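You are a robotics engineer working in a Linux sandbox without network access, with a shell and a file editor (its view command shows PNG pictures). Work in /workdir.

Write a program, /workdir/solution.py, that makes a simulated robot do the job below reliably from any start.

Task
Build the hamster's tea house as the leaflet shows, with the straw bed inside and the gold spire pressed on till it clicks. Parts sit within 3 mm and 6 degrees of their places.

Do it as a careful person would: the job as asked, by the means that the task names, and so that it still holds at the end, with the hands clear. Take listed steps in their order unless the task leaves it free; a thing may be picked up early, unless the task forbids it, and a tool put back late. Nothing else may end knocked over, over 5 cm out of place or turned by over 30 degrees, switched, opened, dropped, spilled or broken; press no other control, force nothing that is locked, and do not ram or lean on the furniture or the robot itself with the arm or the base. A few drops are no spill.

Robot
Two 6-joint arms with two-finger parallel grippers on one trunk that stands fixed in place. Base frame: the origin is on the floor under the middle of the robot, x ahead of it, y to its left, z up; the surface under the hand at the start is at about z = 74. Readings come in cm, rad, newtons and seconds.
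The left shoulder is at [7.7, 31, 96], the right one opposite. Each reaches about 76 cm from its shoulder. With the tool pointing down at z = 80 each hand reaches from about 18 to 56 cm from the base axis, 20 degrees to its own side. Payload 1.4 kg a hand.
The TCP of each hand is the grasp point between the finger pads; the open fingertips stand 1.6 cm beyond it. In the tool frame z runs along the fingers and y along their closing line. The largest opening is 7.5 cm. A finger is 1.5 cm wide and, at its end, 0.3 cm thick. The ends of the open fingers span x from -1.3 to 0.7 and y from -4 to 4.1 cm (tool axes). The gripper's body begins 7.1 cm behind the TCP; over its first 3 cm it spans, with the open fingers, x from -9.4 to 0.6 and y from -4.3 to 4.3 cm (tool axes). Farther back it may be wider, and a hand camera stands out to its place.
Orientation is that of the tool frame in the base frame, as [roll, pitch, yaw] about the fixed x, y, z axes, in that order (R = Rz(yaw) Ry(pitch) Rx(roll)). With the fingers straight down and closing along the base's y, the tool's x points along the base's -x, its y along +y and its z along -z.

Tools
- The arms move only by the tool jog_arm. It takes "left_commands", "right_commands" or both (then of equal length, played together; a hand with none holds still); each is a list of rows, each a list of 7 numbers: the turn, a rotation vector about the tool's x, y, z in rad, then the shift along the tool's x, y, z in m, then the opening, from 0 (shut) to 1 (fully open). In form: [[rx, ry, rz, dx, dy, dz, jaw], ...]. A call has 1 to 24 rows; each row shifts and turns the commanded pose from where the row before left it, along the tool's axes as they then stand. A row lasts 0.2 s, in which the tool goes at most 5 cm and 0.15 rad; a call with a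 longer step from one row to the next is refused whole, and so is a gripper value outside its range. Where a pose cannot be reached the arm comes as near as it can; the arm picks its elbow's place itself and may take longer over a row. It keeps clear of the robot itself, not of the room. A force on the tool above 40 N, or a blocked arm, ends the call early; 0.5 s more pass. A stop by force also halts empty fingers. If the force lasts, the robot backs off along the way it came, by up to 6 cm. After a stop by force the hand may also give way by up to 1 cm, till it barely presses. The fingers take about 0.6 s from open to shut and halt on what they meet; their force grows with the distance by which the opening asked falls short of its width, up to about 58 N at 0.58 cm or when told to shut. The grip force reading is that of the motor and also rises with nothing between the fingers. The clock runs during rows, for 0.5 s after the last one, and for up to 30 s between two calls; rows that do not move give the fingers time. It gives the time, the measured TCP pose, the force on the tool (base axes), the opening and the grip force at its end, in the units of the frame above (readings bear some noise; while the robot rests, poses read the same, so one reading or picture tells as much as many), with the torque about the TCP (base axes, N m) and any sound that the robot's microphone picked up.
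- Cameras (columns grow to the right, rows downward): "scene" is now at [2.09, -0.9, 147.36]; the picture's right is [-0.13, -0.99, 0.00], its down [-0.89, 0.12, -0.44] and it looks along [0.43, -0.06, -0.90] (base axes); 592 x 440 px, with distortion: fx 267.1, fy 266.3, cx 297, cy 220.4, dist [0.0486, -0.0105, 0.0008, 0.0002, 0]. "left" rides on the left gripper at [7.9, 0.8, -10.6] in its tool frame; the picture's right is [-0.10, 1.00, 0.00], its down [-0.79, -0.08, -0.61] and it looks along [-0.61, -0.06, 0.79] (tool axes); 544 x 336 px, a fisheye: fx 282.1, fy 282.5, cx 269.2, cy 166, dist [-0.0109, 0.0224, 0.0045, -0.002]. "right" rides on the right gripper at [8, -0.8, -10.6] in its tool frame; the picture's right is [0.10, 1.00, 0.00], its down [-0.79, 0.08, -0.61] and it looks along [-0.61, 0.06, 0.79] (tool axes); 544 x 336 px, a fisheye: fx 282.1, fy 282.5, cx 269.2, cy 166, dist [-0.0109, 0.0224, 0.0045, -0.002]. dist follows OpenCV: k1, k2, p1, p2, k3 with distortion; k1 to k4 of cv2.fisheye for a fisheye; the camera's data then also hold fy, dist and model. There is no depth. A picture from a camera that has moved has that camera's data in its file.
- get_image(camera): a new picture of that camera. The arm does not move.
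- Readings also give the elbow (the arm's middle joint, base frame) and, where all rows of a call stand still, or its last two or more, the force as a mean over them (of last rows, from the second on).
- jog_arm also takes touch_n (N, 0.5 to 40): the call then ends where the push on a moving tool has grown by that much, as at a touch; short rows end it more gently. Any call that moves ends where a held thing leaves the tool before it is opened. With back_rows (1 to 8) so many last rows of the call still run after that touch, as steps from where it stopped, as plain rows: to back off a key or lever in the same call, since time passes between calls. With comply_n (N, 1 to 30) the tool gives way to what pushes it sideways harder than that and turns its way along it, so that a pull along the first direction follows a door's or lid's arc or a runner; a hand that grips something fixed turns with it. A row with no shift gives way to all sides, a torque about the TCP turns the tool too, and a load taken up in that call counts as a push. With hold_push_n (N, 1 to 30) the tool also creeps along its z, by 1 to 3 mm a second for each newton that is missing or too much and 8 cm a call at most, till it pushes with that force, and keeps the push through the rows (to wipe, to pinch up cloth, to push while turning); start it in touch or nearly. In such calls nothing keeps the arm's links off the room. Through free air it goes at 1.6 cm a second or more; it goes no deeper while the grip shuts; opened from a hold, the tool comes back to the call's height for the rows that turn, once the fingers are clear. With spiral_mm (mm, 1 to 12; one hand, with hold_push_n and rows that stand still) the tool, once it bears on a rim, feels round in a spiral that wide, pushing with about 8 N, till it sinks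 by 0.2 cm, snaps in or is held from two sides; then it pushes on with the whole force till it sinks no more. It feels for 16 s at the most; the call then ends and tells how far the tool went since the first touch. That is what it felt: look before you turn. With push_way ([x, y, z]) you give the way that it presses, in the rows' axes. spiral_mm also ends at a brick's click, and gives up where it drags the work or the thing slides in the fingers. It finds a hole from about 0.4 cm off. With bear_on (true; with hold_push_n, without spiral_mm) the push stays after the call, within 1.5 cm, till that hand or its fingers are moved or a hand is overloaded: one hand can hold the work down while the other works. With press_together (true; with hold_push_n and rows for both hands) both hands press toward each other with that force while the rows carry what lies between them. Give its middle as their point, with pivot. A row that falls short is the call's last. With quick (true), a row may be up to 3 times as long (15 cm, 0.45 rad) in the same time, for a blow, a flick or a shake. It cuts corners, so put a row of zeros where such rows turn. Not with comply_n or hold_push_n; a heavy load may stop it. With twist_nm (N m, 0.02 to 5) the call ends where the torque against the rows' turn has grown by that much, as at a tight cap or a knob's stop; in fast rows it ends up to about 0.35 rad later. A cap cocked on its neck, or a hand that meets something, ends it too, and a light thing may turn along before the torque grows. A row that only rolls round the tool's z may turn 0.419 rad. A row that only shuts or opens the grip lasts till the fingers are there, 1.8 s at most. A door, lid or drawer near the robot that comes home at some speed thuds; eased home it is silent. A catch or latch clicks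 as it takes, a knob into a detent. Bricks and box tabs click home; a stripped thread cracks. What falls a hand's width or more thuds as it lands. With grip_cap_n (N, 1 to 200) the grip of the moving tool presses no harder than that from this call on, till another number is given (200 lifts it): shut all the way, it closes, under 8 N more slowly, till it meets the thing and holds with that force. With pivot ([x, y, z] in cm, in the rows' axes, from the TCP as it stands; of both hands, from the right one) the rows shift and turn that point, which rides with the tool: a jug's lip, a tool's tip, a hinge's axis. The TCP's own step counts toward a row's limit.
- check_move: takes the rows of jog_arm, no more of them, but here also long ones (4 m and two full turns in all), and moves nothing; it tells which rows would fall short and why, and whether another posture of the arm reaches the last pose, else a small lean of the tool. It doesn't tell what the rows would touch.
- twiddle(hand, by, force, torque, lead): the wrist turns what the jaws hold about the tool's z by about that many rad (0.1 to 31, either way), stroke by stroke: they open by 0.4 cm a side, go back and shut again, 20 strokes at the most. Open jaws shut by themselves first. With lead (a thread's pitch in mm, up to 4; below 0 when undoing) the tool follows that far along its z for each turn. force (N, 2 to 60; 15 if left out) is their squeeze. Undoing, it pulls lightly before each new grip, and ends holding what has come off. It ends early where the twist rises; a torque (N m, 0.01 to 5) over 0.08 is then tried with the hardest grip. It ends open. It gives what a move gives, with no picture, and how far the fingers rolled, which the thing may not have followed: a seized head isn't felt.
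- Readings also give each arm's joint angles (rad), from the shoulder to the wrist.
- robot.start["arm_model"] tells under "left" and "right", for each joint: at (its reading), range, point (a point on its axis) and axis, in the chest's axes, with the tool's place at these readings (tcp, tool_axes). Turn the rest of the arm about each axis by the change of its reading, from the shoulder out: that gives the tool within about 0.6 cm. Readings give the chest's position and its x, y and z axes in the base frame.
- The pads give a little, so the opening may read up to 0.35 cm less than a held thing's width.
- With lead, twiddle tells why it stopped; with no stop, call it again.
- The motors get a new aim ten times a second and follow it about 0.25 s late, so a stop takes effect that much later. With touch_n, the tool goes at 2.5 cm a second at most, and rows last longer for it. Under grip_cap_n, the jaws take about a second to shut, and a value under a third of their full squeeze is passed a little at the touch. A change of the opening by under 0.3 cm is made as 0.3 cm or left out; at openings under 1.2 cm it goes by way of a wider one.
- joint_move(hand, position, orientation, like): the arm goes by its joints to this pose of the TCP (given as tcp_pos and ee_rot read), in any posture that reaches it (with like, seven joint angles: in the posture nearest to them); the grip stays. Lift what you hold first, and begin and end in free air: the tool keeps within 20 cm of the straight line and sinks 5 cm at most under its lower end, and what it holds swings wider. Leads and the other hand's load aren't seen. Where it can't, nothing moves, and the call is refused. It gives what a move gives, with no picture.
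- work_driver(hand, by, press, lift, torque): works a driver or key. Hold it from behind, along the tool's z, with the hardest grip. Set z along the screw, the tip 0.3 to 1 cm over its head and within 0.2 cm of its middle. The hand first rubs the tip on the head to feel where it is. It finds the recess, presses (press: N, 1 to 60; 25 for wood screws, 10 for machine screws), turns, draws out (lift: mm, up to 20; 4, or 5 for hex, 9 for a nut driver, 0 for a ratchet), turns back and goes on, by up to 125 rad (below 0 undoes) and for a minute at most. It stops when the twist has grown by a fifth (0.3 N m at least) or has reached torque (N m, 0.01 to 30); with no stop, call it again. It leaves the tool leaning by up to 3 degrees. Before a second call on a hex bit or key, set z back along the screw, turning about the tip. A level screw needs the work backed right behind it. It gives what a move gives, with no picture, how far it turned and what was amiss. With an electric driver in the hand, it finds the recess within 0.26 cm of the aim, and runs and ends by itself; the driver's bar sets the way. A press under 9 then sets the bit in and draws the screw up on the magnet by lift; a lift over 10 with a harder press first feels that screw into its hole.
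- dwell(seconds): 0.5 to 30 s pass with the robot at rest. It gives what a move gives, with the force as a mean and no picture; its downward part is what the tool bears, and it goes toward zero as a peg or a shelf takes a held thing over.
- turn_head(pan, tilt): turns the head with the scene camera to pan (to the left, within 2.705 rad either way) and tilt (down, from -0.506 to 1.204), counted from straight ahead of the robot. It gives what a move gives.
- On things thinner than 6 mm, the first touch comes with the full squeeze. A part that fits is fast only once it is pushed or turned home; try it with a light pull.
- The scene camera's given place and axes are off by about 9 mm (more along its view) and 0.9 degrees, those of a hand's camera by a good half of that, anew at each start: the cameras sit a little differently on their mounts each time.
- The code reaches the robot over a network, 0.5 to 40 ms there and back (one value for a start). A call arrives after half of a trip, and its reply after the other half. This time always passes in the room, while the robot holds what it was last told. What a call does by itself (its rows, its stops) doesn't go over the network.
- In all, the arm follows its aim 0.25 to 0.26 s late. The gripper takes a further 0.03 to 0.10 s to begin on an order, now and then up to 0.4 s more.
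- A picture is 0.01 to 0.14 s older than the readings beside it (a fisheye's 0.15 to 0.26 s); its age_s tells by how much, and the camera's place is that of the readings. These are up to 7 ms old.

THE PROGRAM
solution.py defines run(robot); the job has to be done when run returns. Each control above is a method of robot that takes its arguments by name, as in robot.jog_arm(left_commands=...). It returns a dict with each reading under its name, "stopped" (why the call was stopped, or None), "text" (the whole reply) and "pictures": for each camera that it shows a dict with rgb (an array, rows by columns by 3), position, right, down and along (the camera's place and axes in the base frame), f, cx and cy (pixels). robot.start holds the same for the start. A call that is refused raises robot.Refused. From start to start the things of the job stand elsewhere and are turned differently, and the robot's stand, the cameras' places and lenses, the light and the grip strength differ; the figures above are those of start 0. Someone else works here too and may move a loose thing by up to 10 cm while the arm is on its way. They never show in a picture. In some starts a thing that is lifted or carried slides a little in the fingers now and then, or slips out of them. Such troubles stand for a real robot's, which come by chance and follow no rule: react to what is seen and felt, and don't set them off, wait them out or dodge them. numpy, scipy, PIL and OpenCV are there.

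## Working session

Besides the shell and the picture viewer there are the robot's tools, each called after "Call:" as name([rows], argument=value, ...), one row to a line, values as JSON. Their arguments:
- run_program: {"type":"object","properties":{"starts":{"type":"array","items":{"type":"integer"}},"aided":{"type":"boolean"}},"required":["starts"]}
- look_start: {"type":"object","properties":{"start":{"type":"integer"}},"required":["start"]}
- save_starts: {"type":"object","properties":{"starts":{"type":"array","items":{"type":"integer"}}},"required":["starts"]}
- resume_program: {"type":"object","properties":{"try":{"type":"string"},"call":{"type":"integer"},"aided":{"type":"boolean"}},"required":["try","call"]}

Start 0 reads:
t: 0.0
left_tcp_pos: [26.96, 45.36, 96.69]
left_ee_rot: [-3.141, -0.017, -3.129]
left_contact_force: [-0.6, 0.3, -0.2]
left_wrist_torque: [0.01, 0.01, 0.0]
left_finger_gap: 7.5
left_grip_force: 0.2
left_joint angles: [-0.541, 0.108, 0.0, 1.766, 1.283, 1.581, -0.529]
left_elbow: [10.22, 32.5, 122.2]
right_tcp_pos: [33.95, -20.09, 97.15]
right_ee_rot: [3.131, 0.0, -3.135]
right_contact_force: [-0.4, -0.6, 0.2]
right_wrist_torque: [0.01, 0.01, 0.01]
right_finger_gap: 7.5
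right_grip_force: 0.0
right_joint angles: [0.293, 0.25, 0.0, 1.576, 1.312, 1.56, 0.286]
right_elbow: [14.19, -27.49, 121.6]
chest position: [0.01, -0.03, 95.99]
chest axes: [[1.0, 0.0, 0.0], [0.0, 1.0, 0.0], [0.0, 0.0, 1.0]]
head pan, tilt: [-0.133, 1.117]
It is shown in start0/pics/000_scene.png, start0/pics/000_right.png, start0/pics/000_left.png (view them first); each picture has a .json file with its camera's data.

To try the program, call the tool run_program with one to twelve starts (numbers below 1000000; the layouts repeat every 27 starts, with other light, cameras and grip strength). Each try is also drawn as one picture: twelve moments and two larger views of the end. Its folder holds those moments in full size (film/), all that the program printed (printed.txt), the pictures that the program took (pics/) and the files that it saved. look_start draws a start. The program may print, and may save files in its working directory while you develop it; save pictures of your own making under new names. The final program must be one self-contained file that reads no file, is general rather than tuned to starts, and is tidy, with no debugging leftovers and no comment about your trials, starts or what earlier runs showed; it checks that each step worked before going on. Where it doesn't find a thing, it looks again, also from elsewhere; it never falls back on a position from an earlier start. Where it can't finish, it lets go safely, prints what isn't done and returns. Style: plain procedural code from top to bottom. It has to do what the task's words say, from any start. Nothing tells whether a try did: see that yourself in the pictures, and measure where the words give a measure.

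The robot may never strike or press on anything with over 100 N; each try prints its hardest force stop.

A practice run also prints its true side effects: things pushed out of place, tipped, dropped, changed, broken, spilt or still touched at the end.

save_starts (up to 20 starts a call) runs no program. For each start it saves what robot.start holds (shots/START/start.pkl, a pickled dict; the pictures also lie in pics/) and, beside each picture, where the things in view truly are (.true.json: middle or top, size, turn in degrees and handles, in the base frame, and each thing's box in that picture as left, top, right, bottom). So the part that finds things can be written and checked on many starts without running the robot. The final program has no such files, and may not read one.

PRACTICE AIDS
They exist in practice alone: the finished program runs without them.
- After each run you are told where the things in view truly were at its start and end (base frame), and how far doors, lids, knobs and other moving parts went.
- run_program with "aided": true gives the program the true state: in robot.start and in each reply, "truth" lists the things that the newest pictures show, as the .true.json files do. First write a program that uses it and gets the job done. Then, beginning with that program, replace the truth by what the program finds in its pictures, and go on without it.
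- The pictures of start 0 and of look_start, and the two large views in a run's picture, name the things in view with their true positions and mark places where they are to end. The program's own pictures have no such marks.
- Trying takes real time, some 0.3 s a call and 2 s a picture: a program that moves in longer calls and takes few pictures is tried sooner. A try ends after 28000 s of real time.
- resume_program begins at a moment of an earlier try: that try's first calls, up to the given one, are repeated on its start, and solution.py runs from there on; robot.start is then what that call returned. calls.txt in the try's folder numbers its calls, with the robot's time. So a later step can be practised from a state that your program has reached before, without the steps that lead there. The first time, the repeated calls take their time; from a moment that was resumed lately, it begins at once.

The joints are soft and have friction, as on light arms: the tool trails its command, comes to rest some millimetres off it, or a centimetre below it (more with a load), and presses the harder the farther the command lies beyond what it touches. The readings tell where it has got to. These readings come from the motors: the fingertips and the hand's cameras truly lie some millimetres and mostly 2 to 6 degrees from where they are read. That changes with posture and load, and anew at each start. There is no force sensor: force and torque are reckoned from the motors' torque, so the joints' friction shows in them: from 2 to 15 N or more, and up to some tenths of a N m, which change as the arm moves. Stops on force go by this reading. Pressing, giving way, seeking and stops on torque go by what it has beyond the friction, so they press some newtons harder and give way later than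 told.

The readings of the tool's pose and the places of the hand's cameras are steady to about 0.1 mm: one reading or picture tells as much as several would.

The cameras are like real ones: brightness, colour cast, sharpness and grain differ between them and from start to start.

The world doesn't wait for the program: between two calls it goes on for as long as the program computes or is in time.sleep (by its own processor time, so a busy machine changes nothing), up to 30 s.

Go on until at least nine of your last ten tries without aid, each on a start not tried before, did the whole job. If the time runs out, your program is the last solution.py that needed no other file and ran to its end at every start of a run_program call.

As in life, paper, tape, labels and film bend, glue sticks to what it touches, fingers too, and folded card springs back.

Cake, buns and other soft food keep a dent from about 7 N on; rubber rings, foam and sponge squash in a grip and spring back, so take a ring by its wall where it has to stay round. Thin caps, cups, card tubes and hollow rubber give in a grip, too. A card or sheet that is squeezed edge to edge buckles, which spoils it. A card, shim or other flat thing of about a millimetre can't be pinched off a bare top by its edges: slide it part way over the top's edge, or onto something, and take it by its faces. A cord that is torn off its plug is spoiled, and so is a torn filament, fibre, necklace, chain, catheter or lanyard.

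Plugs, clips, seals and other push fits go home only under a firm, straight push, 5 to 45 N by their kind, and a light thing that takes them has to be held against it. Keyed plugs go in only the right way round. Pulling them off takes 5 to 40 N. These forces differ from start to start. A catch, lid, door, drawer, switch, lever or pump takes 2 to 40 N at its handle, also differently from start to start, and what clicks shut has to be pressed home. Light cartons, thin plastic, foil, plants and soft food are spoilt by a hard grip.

```bash
cd /workdir; ls -laR . | head -50; cat start0/pics/*.json; nproc; free -g; python3 -c "import cv2, scipy, numpy; print(cv2.__version__, scipy.__version__, numpy.__version__)"
```

```text
.:
total 16
drwxr-xr-x  4 agent agent 4096 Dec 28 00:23 .
drwxr-xr-x 22 root  root  4096 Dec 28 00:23 ..
drwxr-xr-x  2 agent agent 4096 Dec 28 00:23 pics
drwxr-xr-x  3 agent agent 4096 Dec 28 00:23 start0

./pics:
total 8
drwxr-xr-x 2 agent agent 4096 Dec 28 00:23 .
drwxr-xr-x 4 agent agent 4096 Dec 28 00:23 ..

./start0:
total 12
drwxr-xr-x 3 agent agent 4096 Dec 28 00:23 .
drwxr-xr-x 4 agent agent 4096 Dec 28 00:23 ..
drwxr-xr-x 2 agent agent 4096 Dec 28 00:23 pics

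./start0/pics:
total 980
drwxr-xr-x 2 agent agent   4096 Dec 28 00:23 .
drwxr-xr-x 3 agent agent   4096 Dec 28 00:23 ..
-rw-r--r-- 1 agent agent    271 Jan  1  1970 000_left.json
-rw-r--r-- 1 agent agent 310357 Jan  1  1970 000_left.png
-rw-r--r-- 1 agent agent    272 Jan  1  1970 000_right.json
-rw-r--r-- 1 agent agent 258646 Jan  1  1970 000_right.png
-rw-r--r-- 1 agent agent    272 Jan  1  1970 000_scene.json
-rw-r--r-- 1 agent agent 408799 Jan  1  1970 000_scene.png
{"position": [19.12, 46.06, 107.4], "right": [0.0853, 0.9963, -0.0001], "down": [0.7981, -0.0682, 0.5986], "along": [0.5965, -0.0511, -0.801], "f": 282.1, "cx": 269.2, "cy": 166.0, "fy": 282.5, "dist": [-0.0109, 0.0224, 0.0045, -0.002], "model": "fisheye", "age_s": 0.22}{"position": [26.08, -21.07, 107.72], "right": [-0.1052, 0.9944, 0.0117], "down": [0.7858, 0.076, 0.6138], "along": [0.6095, 0.0738, -0.7894], "f": 282.1, "cx": 269.2, "cy": 166.0, "fy": 282.5, "dist": [-0.0109, 0.0224, 0.0045, -0.002], "model": "fisheye", "age_s": 0.224}{"position": [2.09, -0.9, 147.36], "right": [-0.1323, -0.9912, 0.0], "down": [-0.8909, 0.1189, -0.4383], "along": [0.4344, -0.058, -0.8988], "f": 267.1, "cx": 297.0, "cy": 220.4, "fy": 266.3, "dist": [0.0486, -0.0105, 0.0008, 0.0002, 0], "model": "radial", "age_s": 0.049}2
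               total        used        free      shared  buff/cache   available
Mem:               3           0           3           0           0           3
Swap:              0           0           0
4.12.0 1.16.1 2.3.5
```

View /workdir/start0/pics/000_scene.png

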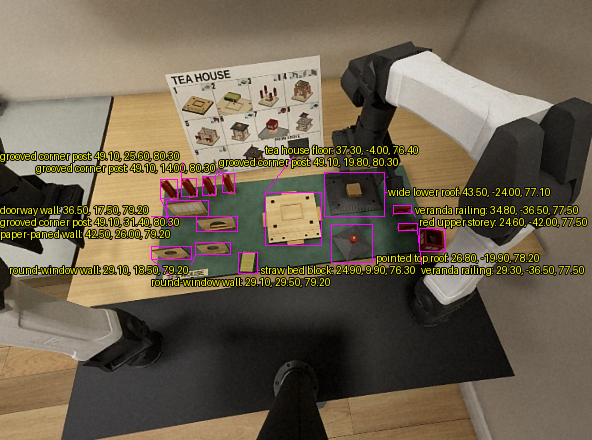

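View /workdir/start0/pics/000_right.png

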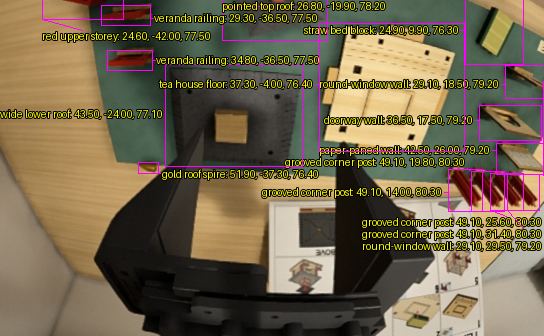

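View /workdir/start0/pics/000_left.png

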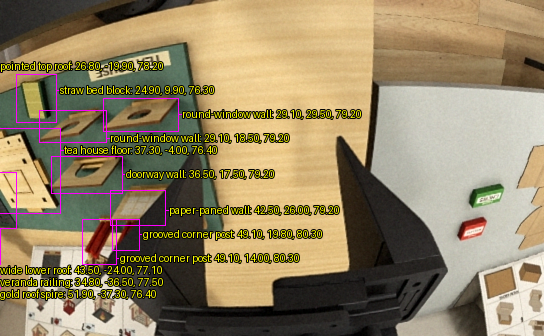

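Call:
save_starts(starts=[0,1,2,3,4,5,6,7,8,9,10,11,12,13,14,15,16,17,18,19])

```text
shots/0: start.pkl, pics/000_scene.true.json, pics/000_right.true.json, pics/000_left.true.json
shots/1: start.pkl, pics/000_scene.true.json, pics/000_right.true.json, pics/000_left.true.json
shots/2: start.pkl, pics/000_scene.true.json, pics/000_right.true.json, pics/000_left.true.json
shots/3: start.pkl, pics/000_scene.true.json, pics/000_right.true.json, pics/000_left.true.json
shots/4: start.pkl, pics/000_scene.true.json, pics/000_right.true.json, pics/000_left.true.json
shots/5: start.pkl, pics/000_scene.true.json, pics/000_right.true.json, pics/000_left.true.json
shots/6: start.pkl, pics/000_scene.true.json, pics/000_right.true.json, pics/000_left.true.json
shots/7: start.pkl, pics/000_scene.true.json, pics/000_right.true.json, pics/000_left.true.json
shots/8: start.pkl, pics/000_scene.true.json, pics/000_right.true.json, pics/000_left.true.json
shots/9: start.pkl, pics/000_scene.true.json, pics/000_right.true.json, pics/000_left.true.json
shots/10: start.pkl, pics/000_scene.true.json, pics/000_right.true.json, pics/000_left.true.json
shots/11: start.pkl, pics/000_scene.true.json, pics/000_right.true.json, pics/000_left.true.json
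shots/12: start.pkl, pics/000_scene.true.json, pics/000_right.true.json, pics/000_left.true.json
shots/13: start.pkl, pics/000_scene.true.json, pics/000_right.true.json, pics/000_left.true.json
shots/14: start.pkl, pics/000_scene.true.json, pics/000_right.true.json, pics/000_left.true.json
shots/15: start.pkl, pics/000_scene.true.json, pics/000_right.true.json, pics/000_left.true.json
shots/16: start.pkl, pics/000_scene.true.json, pics/000_right.true.json, pics/000_left.true.json
shots/17: start.pkl, pics/000_scene.true.json, pics/000_right.true.json, pics/000_left.true.json
shots/18: start.pkl, pics/000_scene.true.json, pics/000_right.true.json, pics/000_left.true.json
shots/19: start.pkl, pics/000_scene.true.json, pics/000_right.true.json, pics/000_left.true.json
```

Call:
look_start(start=1)

```text
t: 0.0
left_tcp_pos: [23.55, 49.56, 96.92]
left_ee_rot: [3.138, -0.012, -3.129]
left_contact_force: [-0.2, -0.1, 0.4]
left_wrist_torque: [0.01, 0.01, 0.02]
left_finger_gap: 7.49
left_grip_force: 0.0
left_joint angles: [-0.723, 0.093, 0.0, 1.775, 1.281, 1.581, -0.71]
left_elbow: [9.28, 32.9, 122.31]
right_tcp_pos: [28.56, -42.97, 96.75]
right_ee_rot: [-3.133, -0.012, 3.131]
right_contact_force: [0.3, 0.4, -0.2]
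right_wrist_torque: [-0.02, -0.03, -0.02]
right_finger_gap: 7.49
right_grip_force: 0.0
right_joint angles: [-0.443, 0.11, 0.0, 1.761, 1.276, 1.585, -0.431]
right_elbow: [10.39, -32.09, 122.22]
chest position: [0.01, -0.01, 96.01]
chest axes: [[1.0, 0.0004, 0.0], [-0.0004, 1.0, 0.0], [0.0, 0.0, 1.0]]
head pan, tilt: [0.197, 1.182]
pictures: runs/002_start1/pics/000_scene.png, runs/002_start1/pics/000_right.png, runs/002_start1/pics/000_left.png
```

```bash
cd /workdir; ls -R shots/0 runs; cat shots/0/pics/000_scene.true.json; echo; cat shots/0/pics/000_right.true.json; python3 -c "
import pickle
d=pickle.load(open('shots/0/start.pkl','rb'))
for k,v in d.items():
    if k!='pictures': print(k, v)
    else:
        for c,p in v.items(): print(c,{a:(b if a!='rgb' else b.shape) for a,b in p.items()})
"
```

```text
runs:
002_start1

runs/002_start1:
pics

runs/002_start1/pics:
000_left.json
000_left.png
000_right.json
000_right.png
000_scene.json
000_scene.png

shots/0:
pics
start.pkl

shots/0/pics:
000_left.json
000_left.png
000_left.true.json
000_right.json
000_right.png
000_right.true.json
000_scene.json
000_scene.png
000_scene.true.json
{"time_s": 0.0, "things": [{"name": "straw bed block", "centre": [24.9, 9.9, 76.3], "size": [5.6, 4.4, 1.2], "yaw": -11.0, "tilt": 0, "foot_top_z": [75.7, 76.9], "box": [238, 252, 257, 273]}, {"name": "grooved corner post", "centre": [49.1, 14.0, 80.3], "size": [1.8, 1.8, 9.2], "yaw": -90.0, "tilt": 0, "foot_top_z": [75.7, 84.9], "box": [222, 173, 234, 192]}, {"name": "grooved corner post", "centre": [49.1, 19.8, 80.3], "size": [1.8, 1.8, 9.2], "yaw": -90.0, "tilt": 0, "foot_top_z": [75.7, 84.9], "box": [202, 176, 215, 195]}, {"name": "grooved corner post", "centre": [49.1, 25.6, 80.3], "size": [1.8, 1.8, 9.2], "yaw": -90.0, "tilt": 0, "foot_top_z":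 [75.7, 84.9], "box": [181, 178, 196, 196]}, {"name": "grooved corner post", "centre": [49.1, 31.4, 80.3], "size": [1.8, 1.8, 9.2], "yaw": -90.0, "tilt": 0, "foot_top_z": [75.7, 84.9], "box": [160, 179, 177, 198]}, {"name": "paper-paned wall", "centre": [42.5, 26.0, 79.2], "size": [9.7, 0.4, 7.1], "yaw": -90.0, "tilt": 0, "foot_top_z": [75.7, 82.8], "box": [166, 200, 208, 216]}, {"name": "round-window wall", "centre": [29.1, 18.5, 79.2], "size": [7.3, 0.4, 7.1], "yaw": -90.0, "tilt": 0, "foot_top_z": [75.7, 82.8], "box": [195, 242, 230, 254]}, {"name": "round-window wall", "centre": [29.1, 29.5, 79.2], "size": [7.3, 0.4, 7.1], "yaw": -90.0, "tilt": 0, "foot_top_z": [75.7, 82.8], "box": [151, 246, 191, 259]}, {"name": "doorway wall", "centre": [36.5, 17.5, 79.2], "size": [9.7, 0.4, 7.1], "yaw": -90.0, "tilt": 0, "foot_top_z": [75.7, 82.8], "box": [196, 216, 237, 231]}, {"name": "wide lower roof", "centre": [43.5, -24.0, 77.1], "size": [16.2, 13.8, 2.9], "yaw": -90.0, "tilt": 0, "foot_top_z": [75.7, 78.6], "box": [324, 172, 384, 216]}, {"name": "red upper storey", "centre": [24.6, -42.0, 77.5], "size": [5.0, 5.0, 3.6], "yaw": 163.0, "tilt": 0, "foot_top_z": [75.7, 79.3], "box": [419, 228, 445, 251]}, {"name": "pointed top roof", "centre": [26.8, -19.9, 78.2], "size": [8.4, 8.4, 5.1], "yaw": 111.0, "tilt": 0, "foot_top_z": [75.7, 80.8], "box": [331, 224, 372, 262]}, {"name": "veranda railing", "centre": [34.8, -36.5, 77.5], "size": [4.6, 0.6, 3.6], "yaw": -90.0, "tilt": 0, "foot_top_z": [75.7, 79.3], "box": [393, 205, 411, 213]}, {"name": "veranda railing", "centre": [29.3, -36.5, 77.5], "size": [4.6, 0.6, 3.6], "yaw": -90.0, "tilt": 0, "foot_top_z": [75.7, 79.3], "box": [398, 223, 417, 230]}, {"name": "gold roof spire", "centre": [51.9, -37.3, 76.4], "size": [1.5, 1.5, 3.2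], "yaw": -98.0, "tilt": 90, "foot_top_z": [75.7, 77.2]}, {"name": "tea house floor", "centre": [37.3, -4.0, 76.4], "size": [15.2, 15.4, 1.5], "yaw": -90.0, "tilt": 0, "foot_top_z": [75.7, 77.2], "box": [265, 192, 321, 245]}]}
{"time_s": 0.0, "things": [{"name": "straw bed block", "centre": [24.9, 9.9, 76.3], "size": [5.6, 4.4, 1.2], "yaw": -11.0, "tilt": 0, "foot_top_z": [75.7, 76.9], "box": [465, -2, 523, 64]}, {"name": "grooved corner post", "centre": [49.1, 14.0, 80.3], "size": [1.8, 1.8, 9.2], "yaw": -90.0, "tilt": 0, "foot_top_z": [75.7, 84.9], "box": [448, 169, 482, 211]}, {"name": "grooved corner post", "centre": [49.1, 19.8, 80.3], "size": [1.8, 1.8, 9.2], "yaw": -90.0, "tilt": 0, "foot_top_z": [75.7, 84.9], "box": [471, 171, 504, 211]}, {"name": "grooved corner post", "centre": [49.1, 25.6, 80.3], "size": [1.8, 1.8, 9.2], "yaw": -90.0, "tilt": 0, "foot_top_z": [75.7, 84.9], "box": [490, 173, 523, 210]}, {"name": "grooved corner post", "centre": [49.1, 31.4, 80.3], "size": [1.8, 1.8, 9.2], "yaw": -90.0, "tilt": 0, "foot_top_z": [75.7, 84.9], "box": [507, 174, 539, 210]}, {"name": "paper-paned wall", "centre": [42.5, 26.0, 79.2], "size": [9.7, 0.4, 7.1], "yaw": -90.0, "tilt": 0, "foot_top_z": [75.7, 82.8], "box": [496, 143, 547, 174]}, {"name": "round-window wall", "centre": [29.1, 18.5, 79.2], "size": [7.3, 0.4, 7.1], "yaw": -90.0, "tilt": 0, "foot_top_z": [75.7, 82.8], "box": [505, 65, 562, 98]}, {"name": "round-window wall", "centre": [29.1, 29.5, 79.2], "size": [7.3, 0.4, 7.1], "yaw": -90.0, "tilt": 0, "foot_top_z": [75.7, 82.8], "box": [543, 81, 590, 111]}, {"name": "doorway wall", "centre": [36.5, 17.5, 79.2], "size": [9.7, 0.4, 7.1], "yaw": -90.0, "tilt": 0, "foot_top_z": [75.7, 82.8], "box": [479, 105, 541, 140]}, {"name": "wide lower roof", "centre": [43.5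, -24.0, 77.1], "size": [16.2, 13.8, 2.9], "yaw": -90.0, "tilt": 0, "foot_top_z": [75.7, 78.6], "box": [165, 64, 302, 166]}, {"name": "red upper storey", "centre": [24.6, -42.0, 77.5], "size": [5.0, 5.0, 3.6], "yaw": 163.0, "tilt": 0, "foot_top_z": [75.7, 79.3], "box": [42, -63, 123, 19]}, {"name": "pointed top roof", "centre": [26.8, -19.9, 78.2], "size": [8.4, 8.4, 5.1], "yaw": 111.0, "tilt": 0, "foot_top_z": [75.7, 80.8], "box": [222, -54, 327, 40]}, {"name": "veranda railing", "centre": [34.8, -36.5, 77.5], "size": [4.6, 0.6, 3.6], "yaw": -90.0, "tilt": 0, "foot_top_z": [75.7, 79.3], "box": [107, 50, 152, 70]}, {"name": "veranda railing", "centre": [29.3, -36.5, 77.5], "size": [4.6, 0.6, 3.6], "yaw": -90.0, "tilt": 0, "foot_top_z": [75.7, 79.3], "box": [101, 5, 150, 25]}, {"name": "gold roof spire", "centre": [51.9, -37.3, 76.4], "size": [1.5, 1.5, 3.2], "yaw": -98.0, "tilt": 90, "foot_top_z": [75.7, 77.2], "box": [138, 162, 158, 173]}, {"name": "tea house floor", "centre": [37.3, -4.0, 76.4], "size": [15.2, 15.4, 1.5], "yaw": -90.0, "tilt": 0, "foot_top_z": [75.7, 77.2], "box": [319, 23, 464, 151]}]}stopped None
text t: 0.0
left_tcp_pos: [26.96, 45.36, 96.69]
left_ee_rot: [-3.141, -0.017, -3.129]
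left_contact_force: [-0.6, 0.3, -0.2]
left_wrist_torque: [0.01, 0.01, 0.0]
left_finger_gap: 7.5
left_grip_force: 0.2
left_joint angles: [-0.541, 0.108, 0.0, 1.766, 1.283, 1.581, -0.529]
left_elbow: [10.22, 32.5, 122.2]
right_tcp_pos: [33.95, -20.09, 97.15]
right_ee_rot: [3.131, 0.0, -3.135]
right_contact_force: [-0.4, -0.6, 0.2]
right_wrist_torque: [0.01, 0.01, 0.01]
right_finger_gap: 7.5
right_grip_force: 0.0
right_joint angles: [0.293, 0.25, 0.0, 1.576, 1.312, 1.56, 0.286]
right_elbow: [14.19, -27.49, 121.6]
chest position: [0.01, -0.03, 95.99]
chest axes: [[1.0, 0.0, 0.0], [0.0, 1.0, 0.0], [0.0, 0.0, 1.0]]
head pan, tilt: [-0.133, 1.117]
t 0.0
left_tcp_pos [26.96, 45.36, 96.69]
left_ee_rot [-3.141, -0.017, -3.129]
left_contact_force [-0.6, 0.3, -0.2]
left_wrist_torque [0.01, 0.01, 0.0]
left_finger_gap 7.5
left_grip_force 0.2
left_joint angles [-0.541, 0.108, 0.0, 1.766, 1.283, 1.581, -0.529]
left_elbow [10.22, 32.5, 122.2]
right_tcp_pos [33.95, -20.09, 97.15]
right_ee_rot [3.131, 0.0, -3.135]
right_contact_force [-0.4, -0.6, 0.2]
right_wrist_torque [0.01, 0.01, 0.01]
right_finger_gap 7.5
right_grip_force 0.0
right_joint angles [0.293, 0.25, 0.0, 1.576, 1.312, 1.56, 0.286]
right_elbow [14.19, -27.49, 121.6]
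chest position [0.01, -0.03, 95.99]
chest axes [[1.0, 0.0, 0.0], [0.0, 1.0, 0.0], [0.0, 0.0, 1.0]]
head pan, tilt [-0.133, 1.117]
scene {'position': array([  2.09,  -0.9 , 147.36]), 'right': array([-0.1323, -0.9912,  0.    ]), 'down': array([-0.8909,  0.1189, -0.4383]), 'along': array([ 0.4344, -0.058 , -0.8988]), 'f': 267.1, 'cx': 297.0, 'cy': 220.4, 'fy': 266.3, 'dist': array([ 0.0486, -0.0105,  0.0008,  0.0002,  0.    ]), 'model': 'radial', 'age_s': 0.049, 'rgb': (440, 592, 3)}
right {'position': array([ 26.08, -21.07, 107.72]), 'right': array([-0.1052,  0.9944,  0.0117]), 'down': array([0.7858, 0.076 , 0.6138]), 'along': array([ 0.6095,  0.0738, -0.7894]), 'f': 282.1, 'cx': 269.2, 'cy': 166.0, 'fy': 282.5, 'dist': array([-0.0109,  0.0224,  0.0045, -0.002 ]), 'model': 'fisheye', 'age_s': 0.224, 'rgb': (336, 544, 3)}
left {'position': array([ 19.12,  46.06, 107.4 ]), 'right': array([ 8.530e-02,  9.963e-01, -1.000e-04]), 'down': array([ 0.7981, -0.0682,  0.5986]), 'along': array([ 0.5965, -0.0511, -0.801 ]), 'f': 282.1, 'cx': 269.2, 'cy': 166.0, 'fy': 282.5, 'dist': array([-0.0109,  0.0224,  0.0045, -0.002 ]), 'model': 'fisheye', 'age_s': 0.22, 'rgb': (336, 544, 3)}
arm_model {'left': {'at': [-0.5407, 0.10838, 0.0, 1.7661, 1.28212, 1.5804, -0.52901], 'range': [[-2.58309, 3.01942], [-1.53589, 2.05949], [0.0, 0.0], [0.03491, 3.05433], [-1.53589, 1.53589], [0.03491, 3.10669], [-2.05949, 2.05949]], 'point': [[6.0, 30.0, -4.09], [7.72, 31.03, 0.0], [7.72, 31.03, 0.0], [10.16, 32.5, 26.25], [31.75, 45.46, 24.64], [35.03, 47.43, 17.18], [31.58, 45.4, 13.71]], 'axis': [[0.0, 0.0, -1.0], [-0.5148, 0.8573, 0.0], [0.0, 0.0, 0.0], [-0.5148, 0.8573, 0.0], [-0.5148, 0.8573, 0.0], [0.8572, 0.5147, -0.0151], [0.0179, -0.0005, 0.9998]], 'slides': [False, False, False, False, False, False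, False], 'tcp': [26.95, 45.36, 0.7], 'tool_axes': [[-0.9998, -0.0117, 0.0179], [-0.0117, 0.9999, 0.0007], [-0.0179, 0.0005, -0.9998]]}, 'right': {'at': [0.29304, 0.25011, 0.0, 1.57586, 1.31266, 1.56032, 0.28606], 'range': [[-2.58309, 3.01942], [-1.53589, 2.05949], [0.0, 0.0], [0.03491, 3.05433], [-1.53589, 1.53589], [0.03491, 3.10669], [-2.05949, 2.05949]], 'point': [[6.0, -30.0, -4.09], [7.91, -29.42, 0.0], [7.91, -29.42, 0.0], [14.17, -27.53, 25.58], [38.31, -20.25, 25.2], [42.12, -19.1, 17.81], [38.34, -20.2, 14.27]], 'axis': [[0.0, 0.0, 1.0], [-0.2889, 0.9574, 0.0], [0.0, 0.0, 0.0], [-0.2889, 0.9574, 0.0], [-0.2889, 0.9574, 0.0], [-0.9574, -0.2889, -0.003], [-0.0001, 0.0109, -0.9999]], 'slides': [False, False, False, False, False, False, False], 'tcp': [33.94, -20.09, 1.17], 'tool_axes': [[-1.0, -0.0071, 0.0], [-0.0071, 0.9999, 0.0109], [-0.0001, 0.0109, -0.9999]]}}
```

View /workdir/runs/002_start1/pics/000_scene.png

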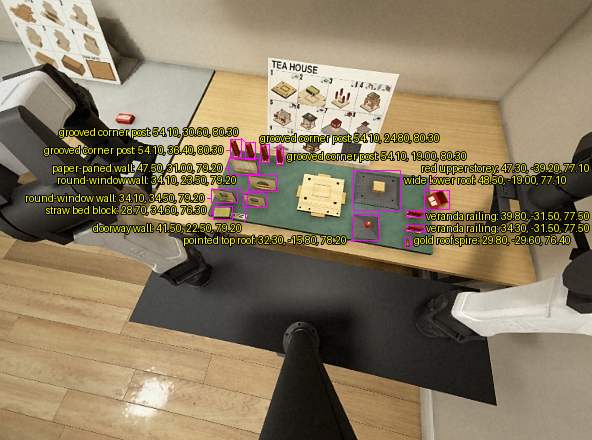

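Call:
save_starts(starts=[20,21,22,23,24,25,26,27,28,29,30,31,32,33,34,35,36,37,38,39])

```text
shots/20: start.pkl, pics/000_scene.true.json, pics/000_right.true.json, pics/000_left.true.json
shots/21: start.pkl, pics/000_scene.true.json, pics/000_right.true.json, pics/000_left.true.json
shots/22: start.pkl, pics/000_scene.true.json, pics/000_right.true.json, pics/000_left.true.json
shots/23: start.pkl, pics/000_scene.true.json, pics/000_right.true.json, pics/000_left.true.json
shots/24: start.pkl, pics/000_scene.true.json, pics/000_right.true.json, pics/000_left.true.json
shots/25: start.pkl, pics/000_scene.true.json, pics/000_right.true.json, pics/000_left.true.json
shots/26: start.pkl, pics/000_scene.true.json, pics/000_right.true.json, pics/000_left.true.json
shots/27: start.pkl, pics/000_scene.true.json, pics/000_right.true.json, pics/000_left.true.json
shots/28: start.pkl, pics/000_scene.true.json, pics/000_right.true.json, pics/000_left.true.json
shots/29: start.pkl, pics/000_scene.true.json, pics/000_right.true.json, pics/000_left.true.json
shots/30: start.pkl, pics/000_scene.true.json, pics/000_right.true.json, pics/000_left.true.json
shots/31: start.pkl, pics/000_scene.true.json, pics/000_right.true.json, pics/000_left.true.json
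shots/32: start.pkl, pics/000_scene.true.json, pics/000_right.true.json, pics/000_left.true.json
shots/33: start.pkl, pics/000_scene.true.json, pics/000_right.true.json, pics/000_left.true.json
shots/34: start.pkl, pics/000_scene.true.json, pics/000_right.true.json, pics/000_left.true.json
shots/35: start.pkl, pics/000_scene.true.json, pics/000_right.true.json, pics/000_left.true.json
shots/36: start.pkl, pics/000_scene.true.json, pics/000_right.true.json, pics/000_left.true.json
shots/37: start.pkl, pics/000_scene.true.json, pics/000_right.true.json, pics/000_left.true.json
shots/38: start.pkl, pics/000_scene.true.json, pics/000_right.true.json, pics/000_left.true.json
shots/39: start.pkl, pics/000_scene.true.json, pics/000_right.true.json, pics/000_left.true.json
```

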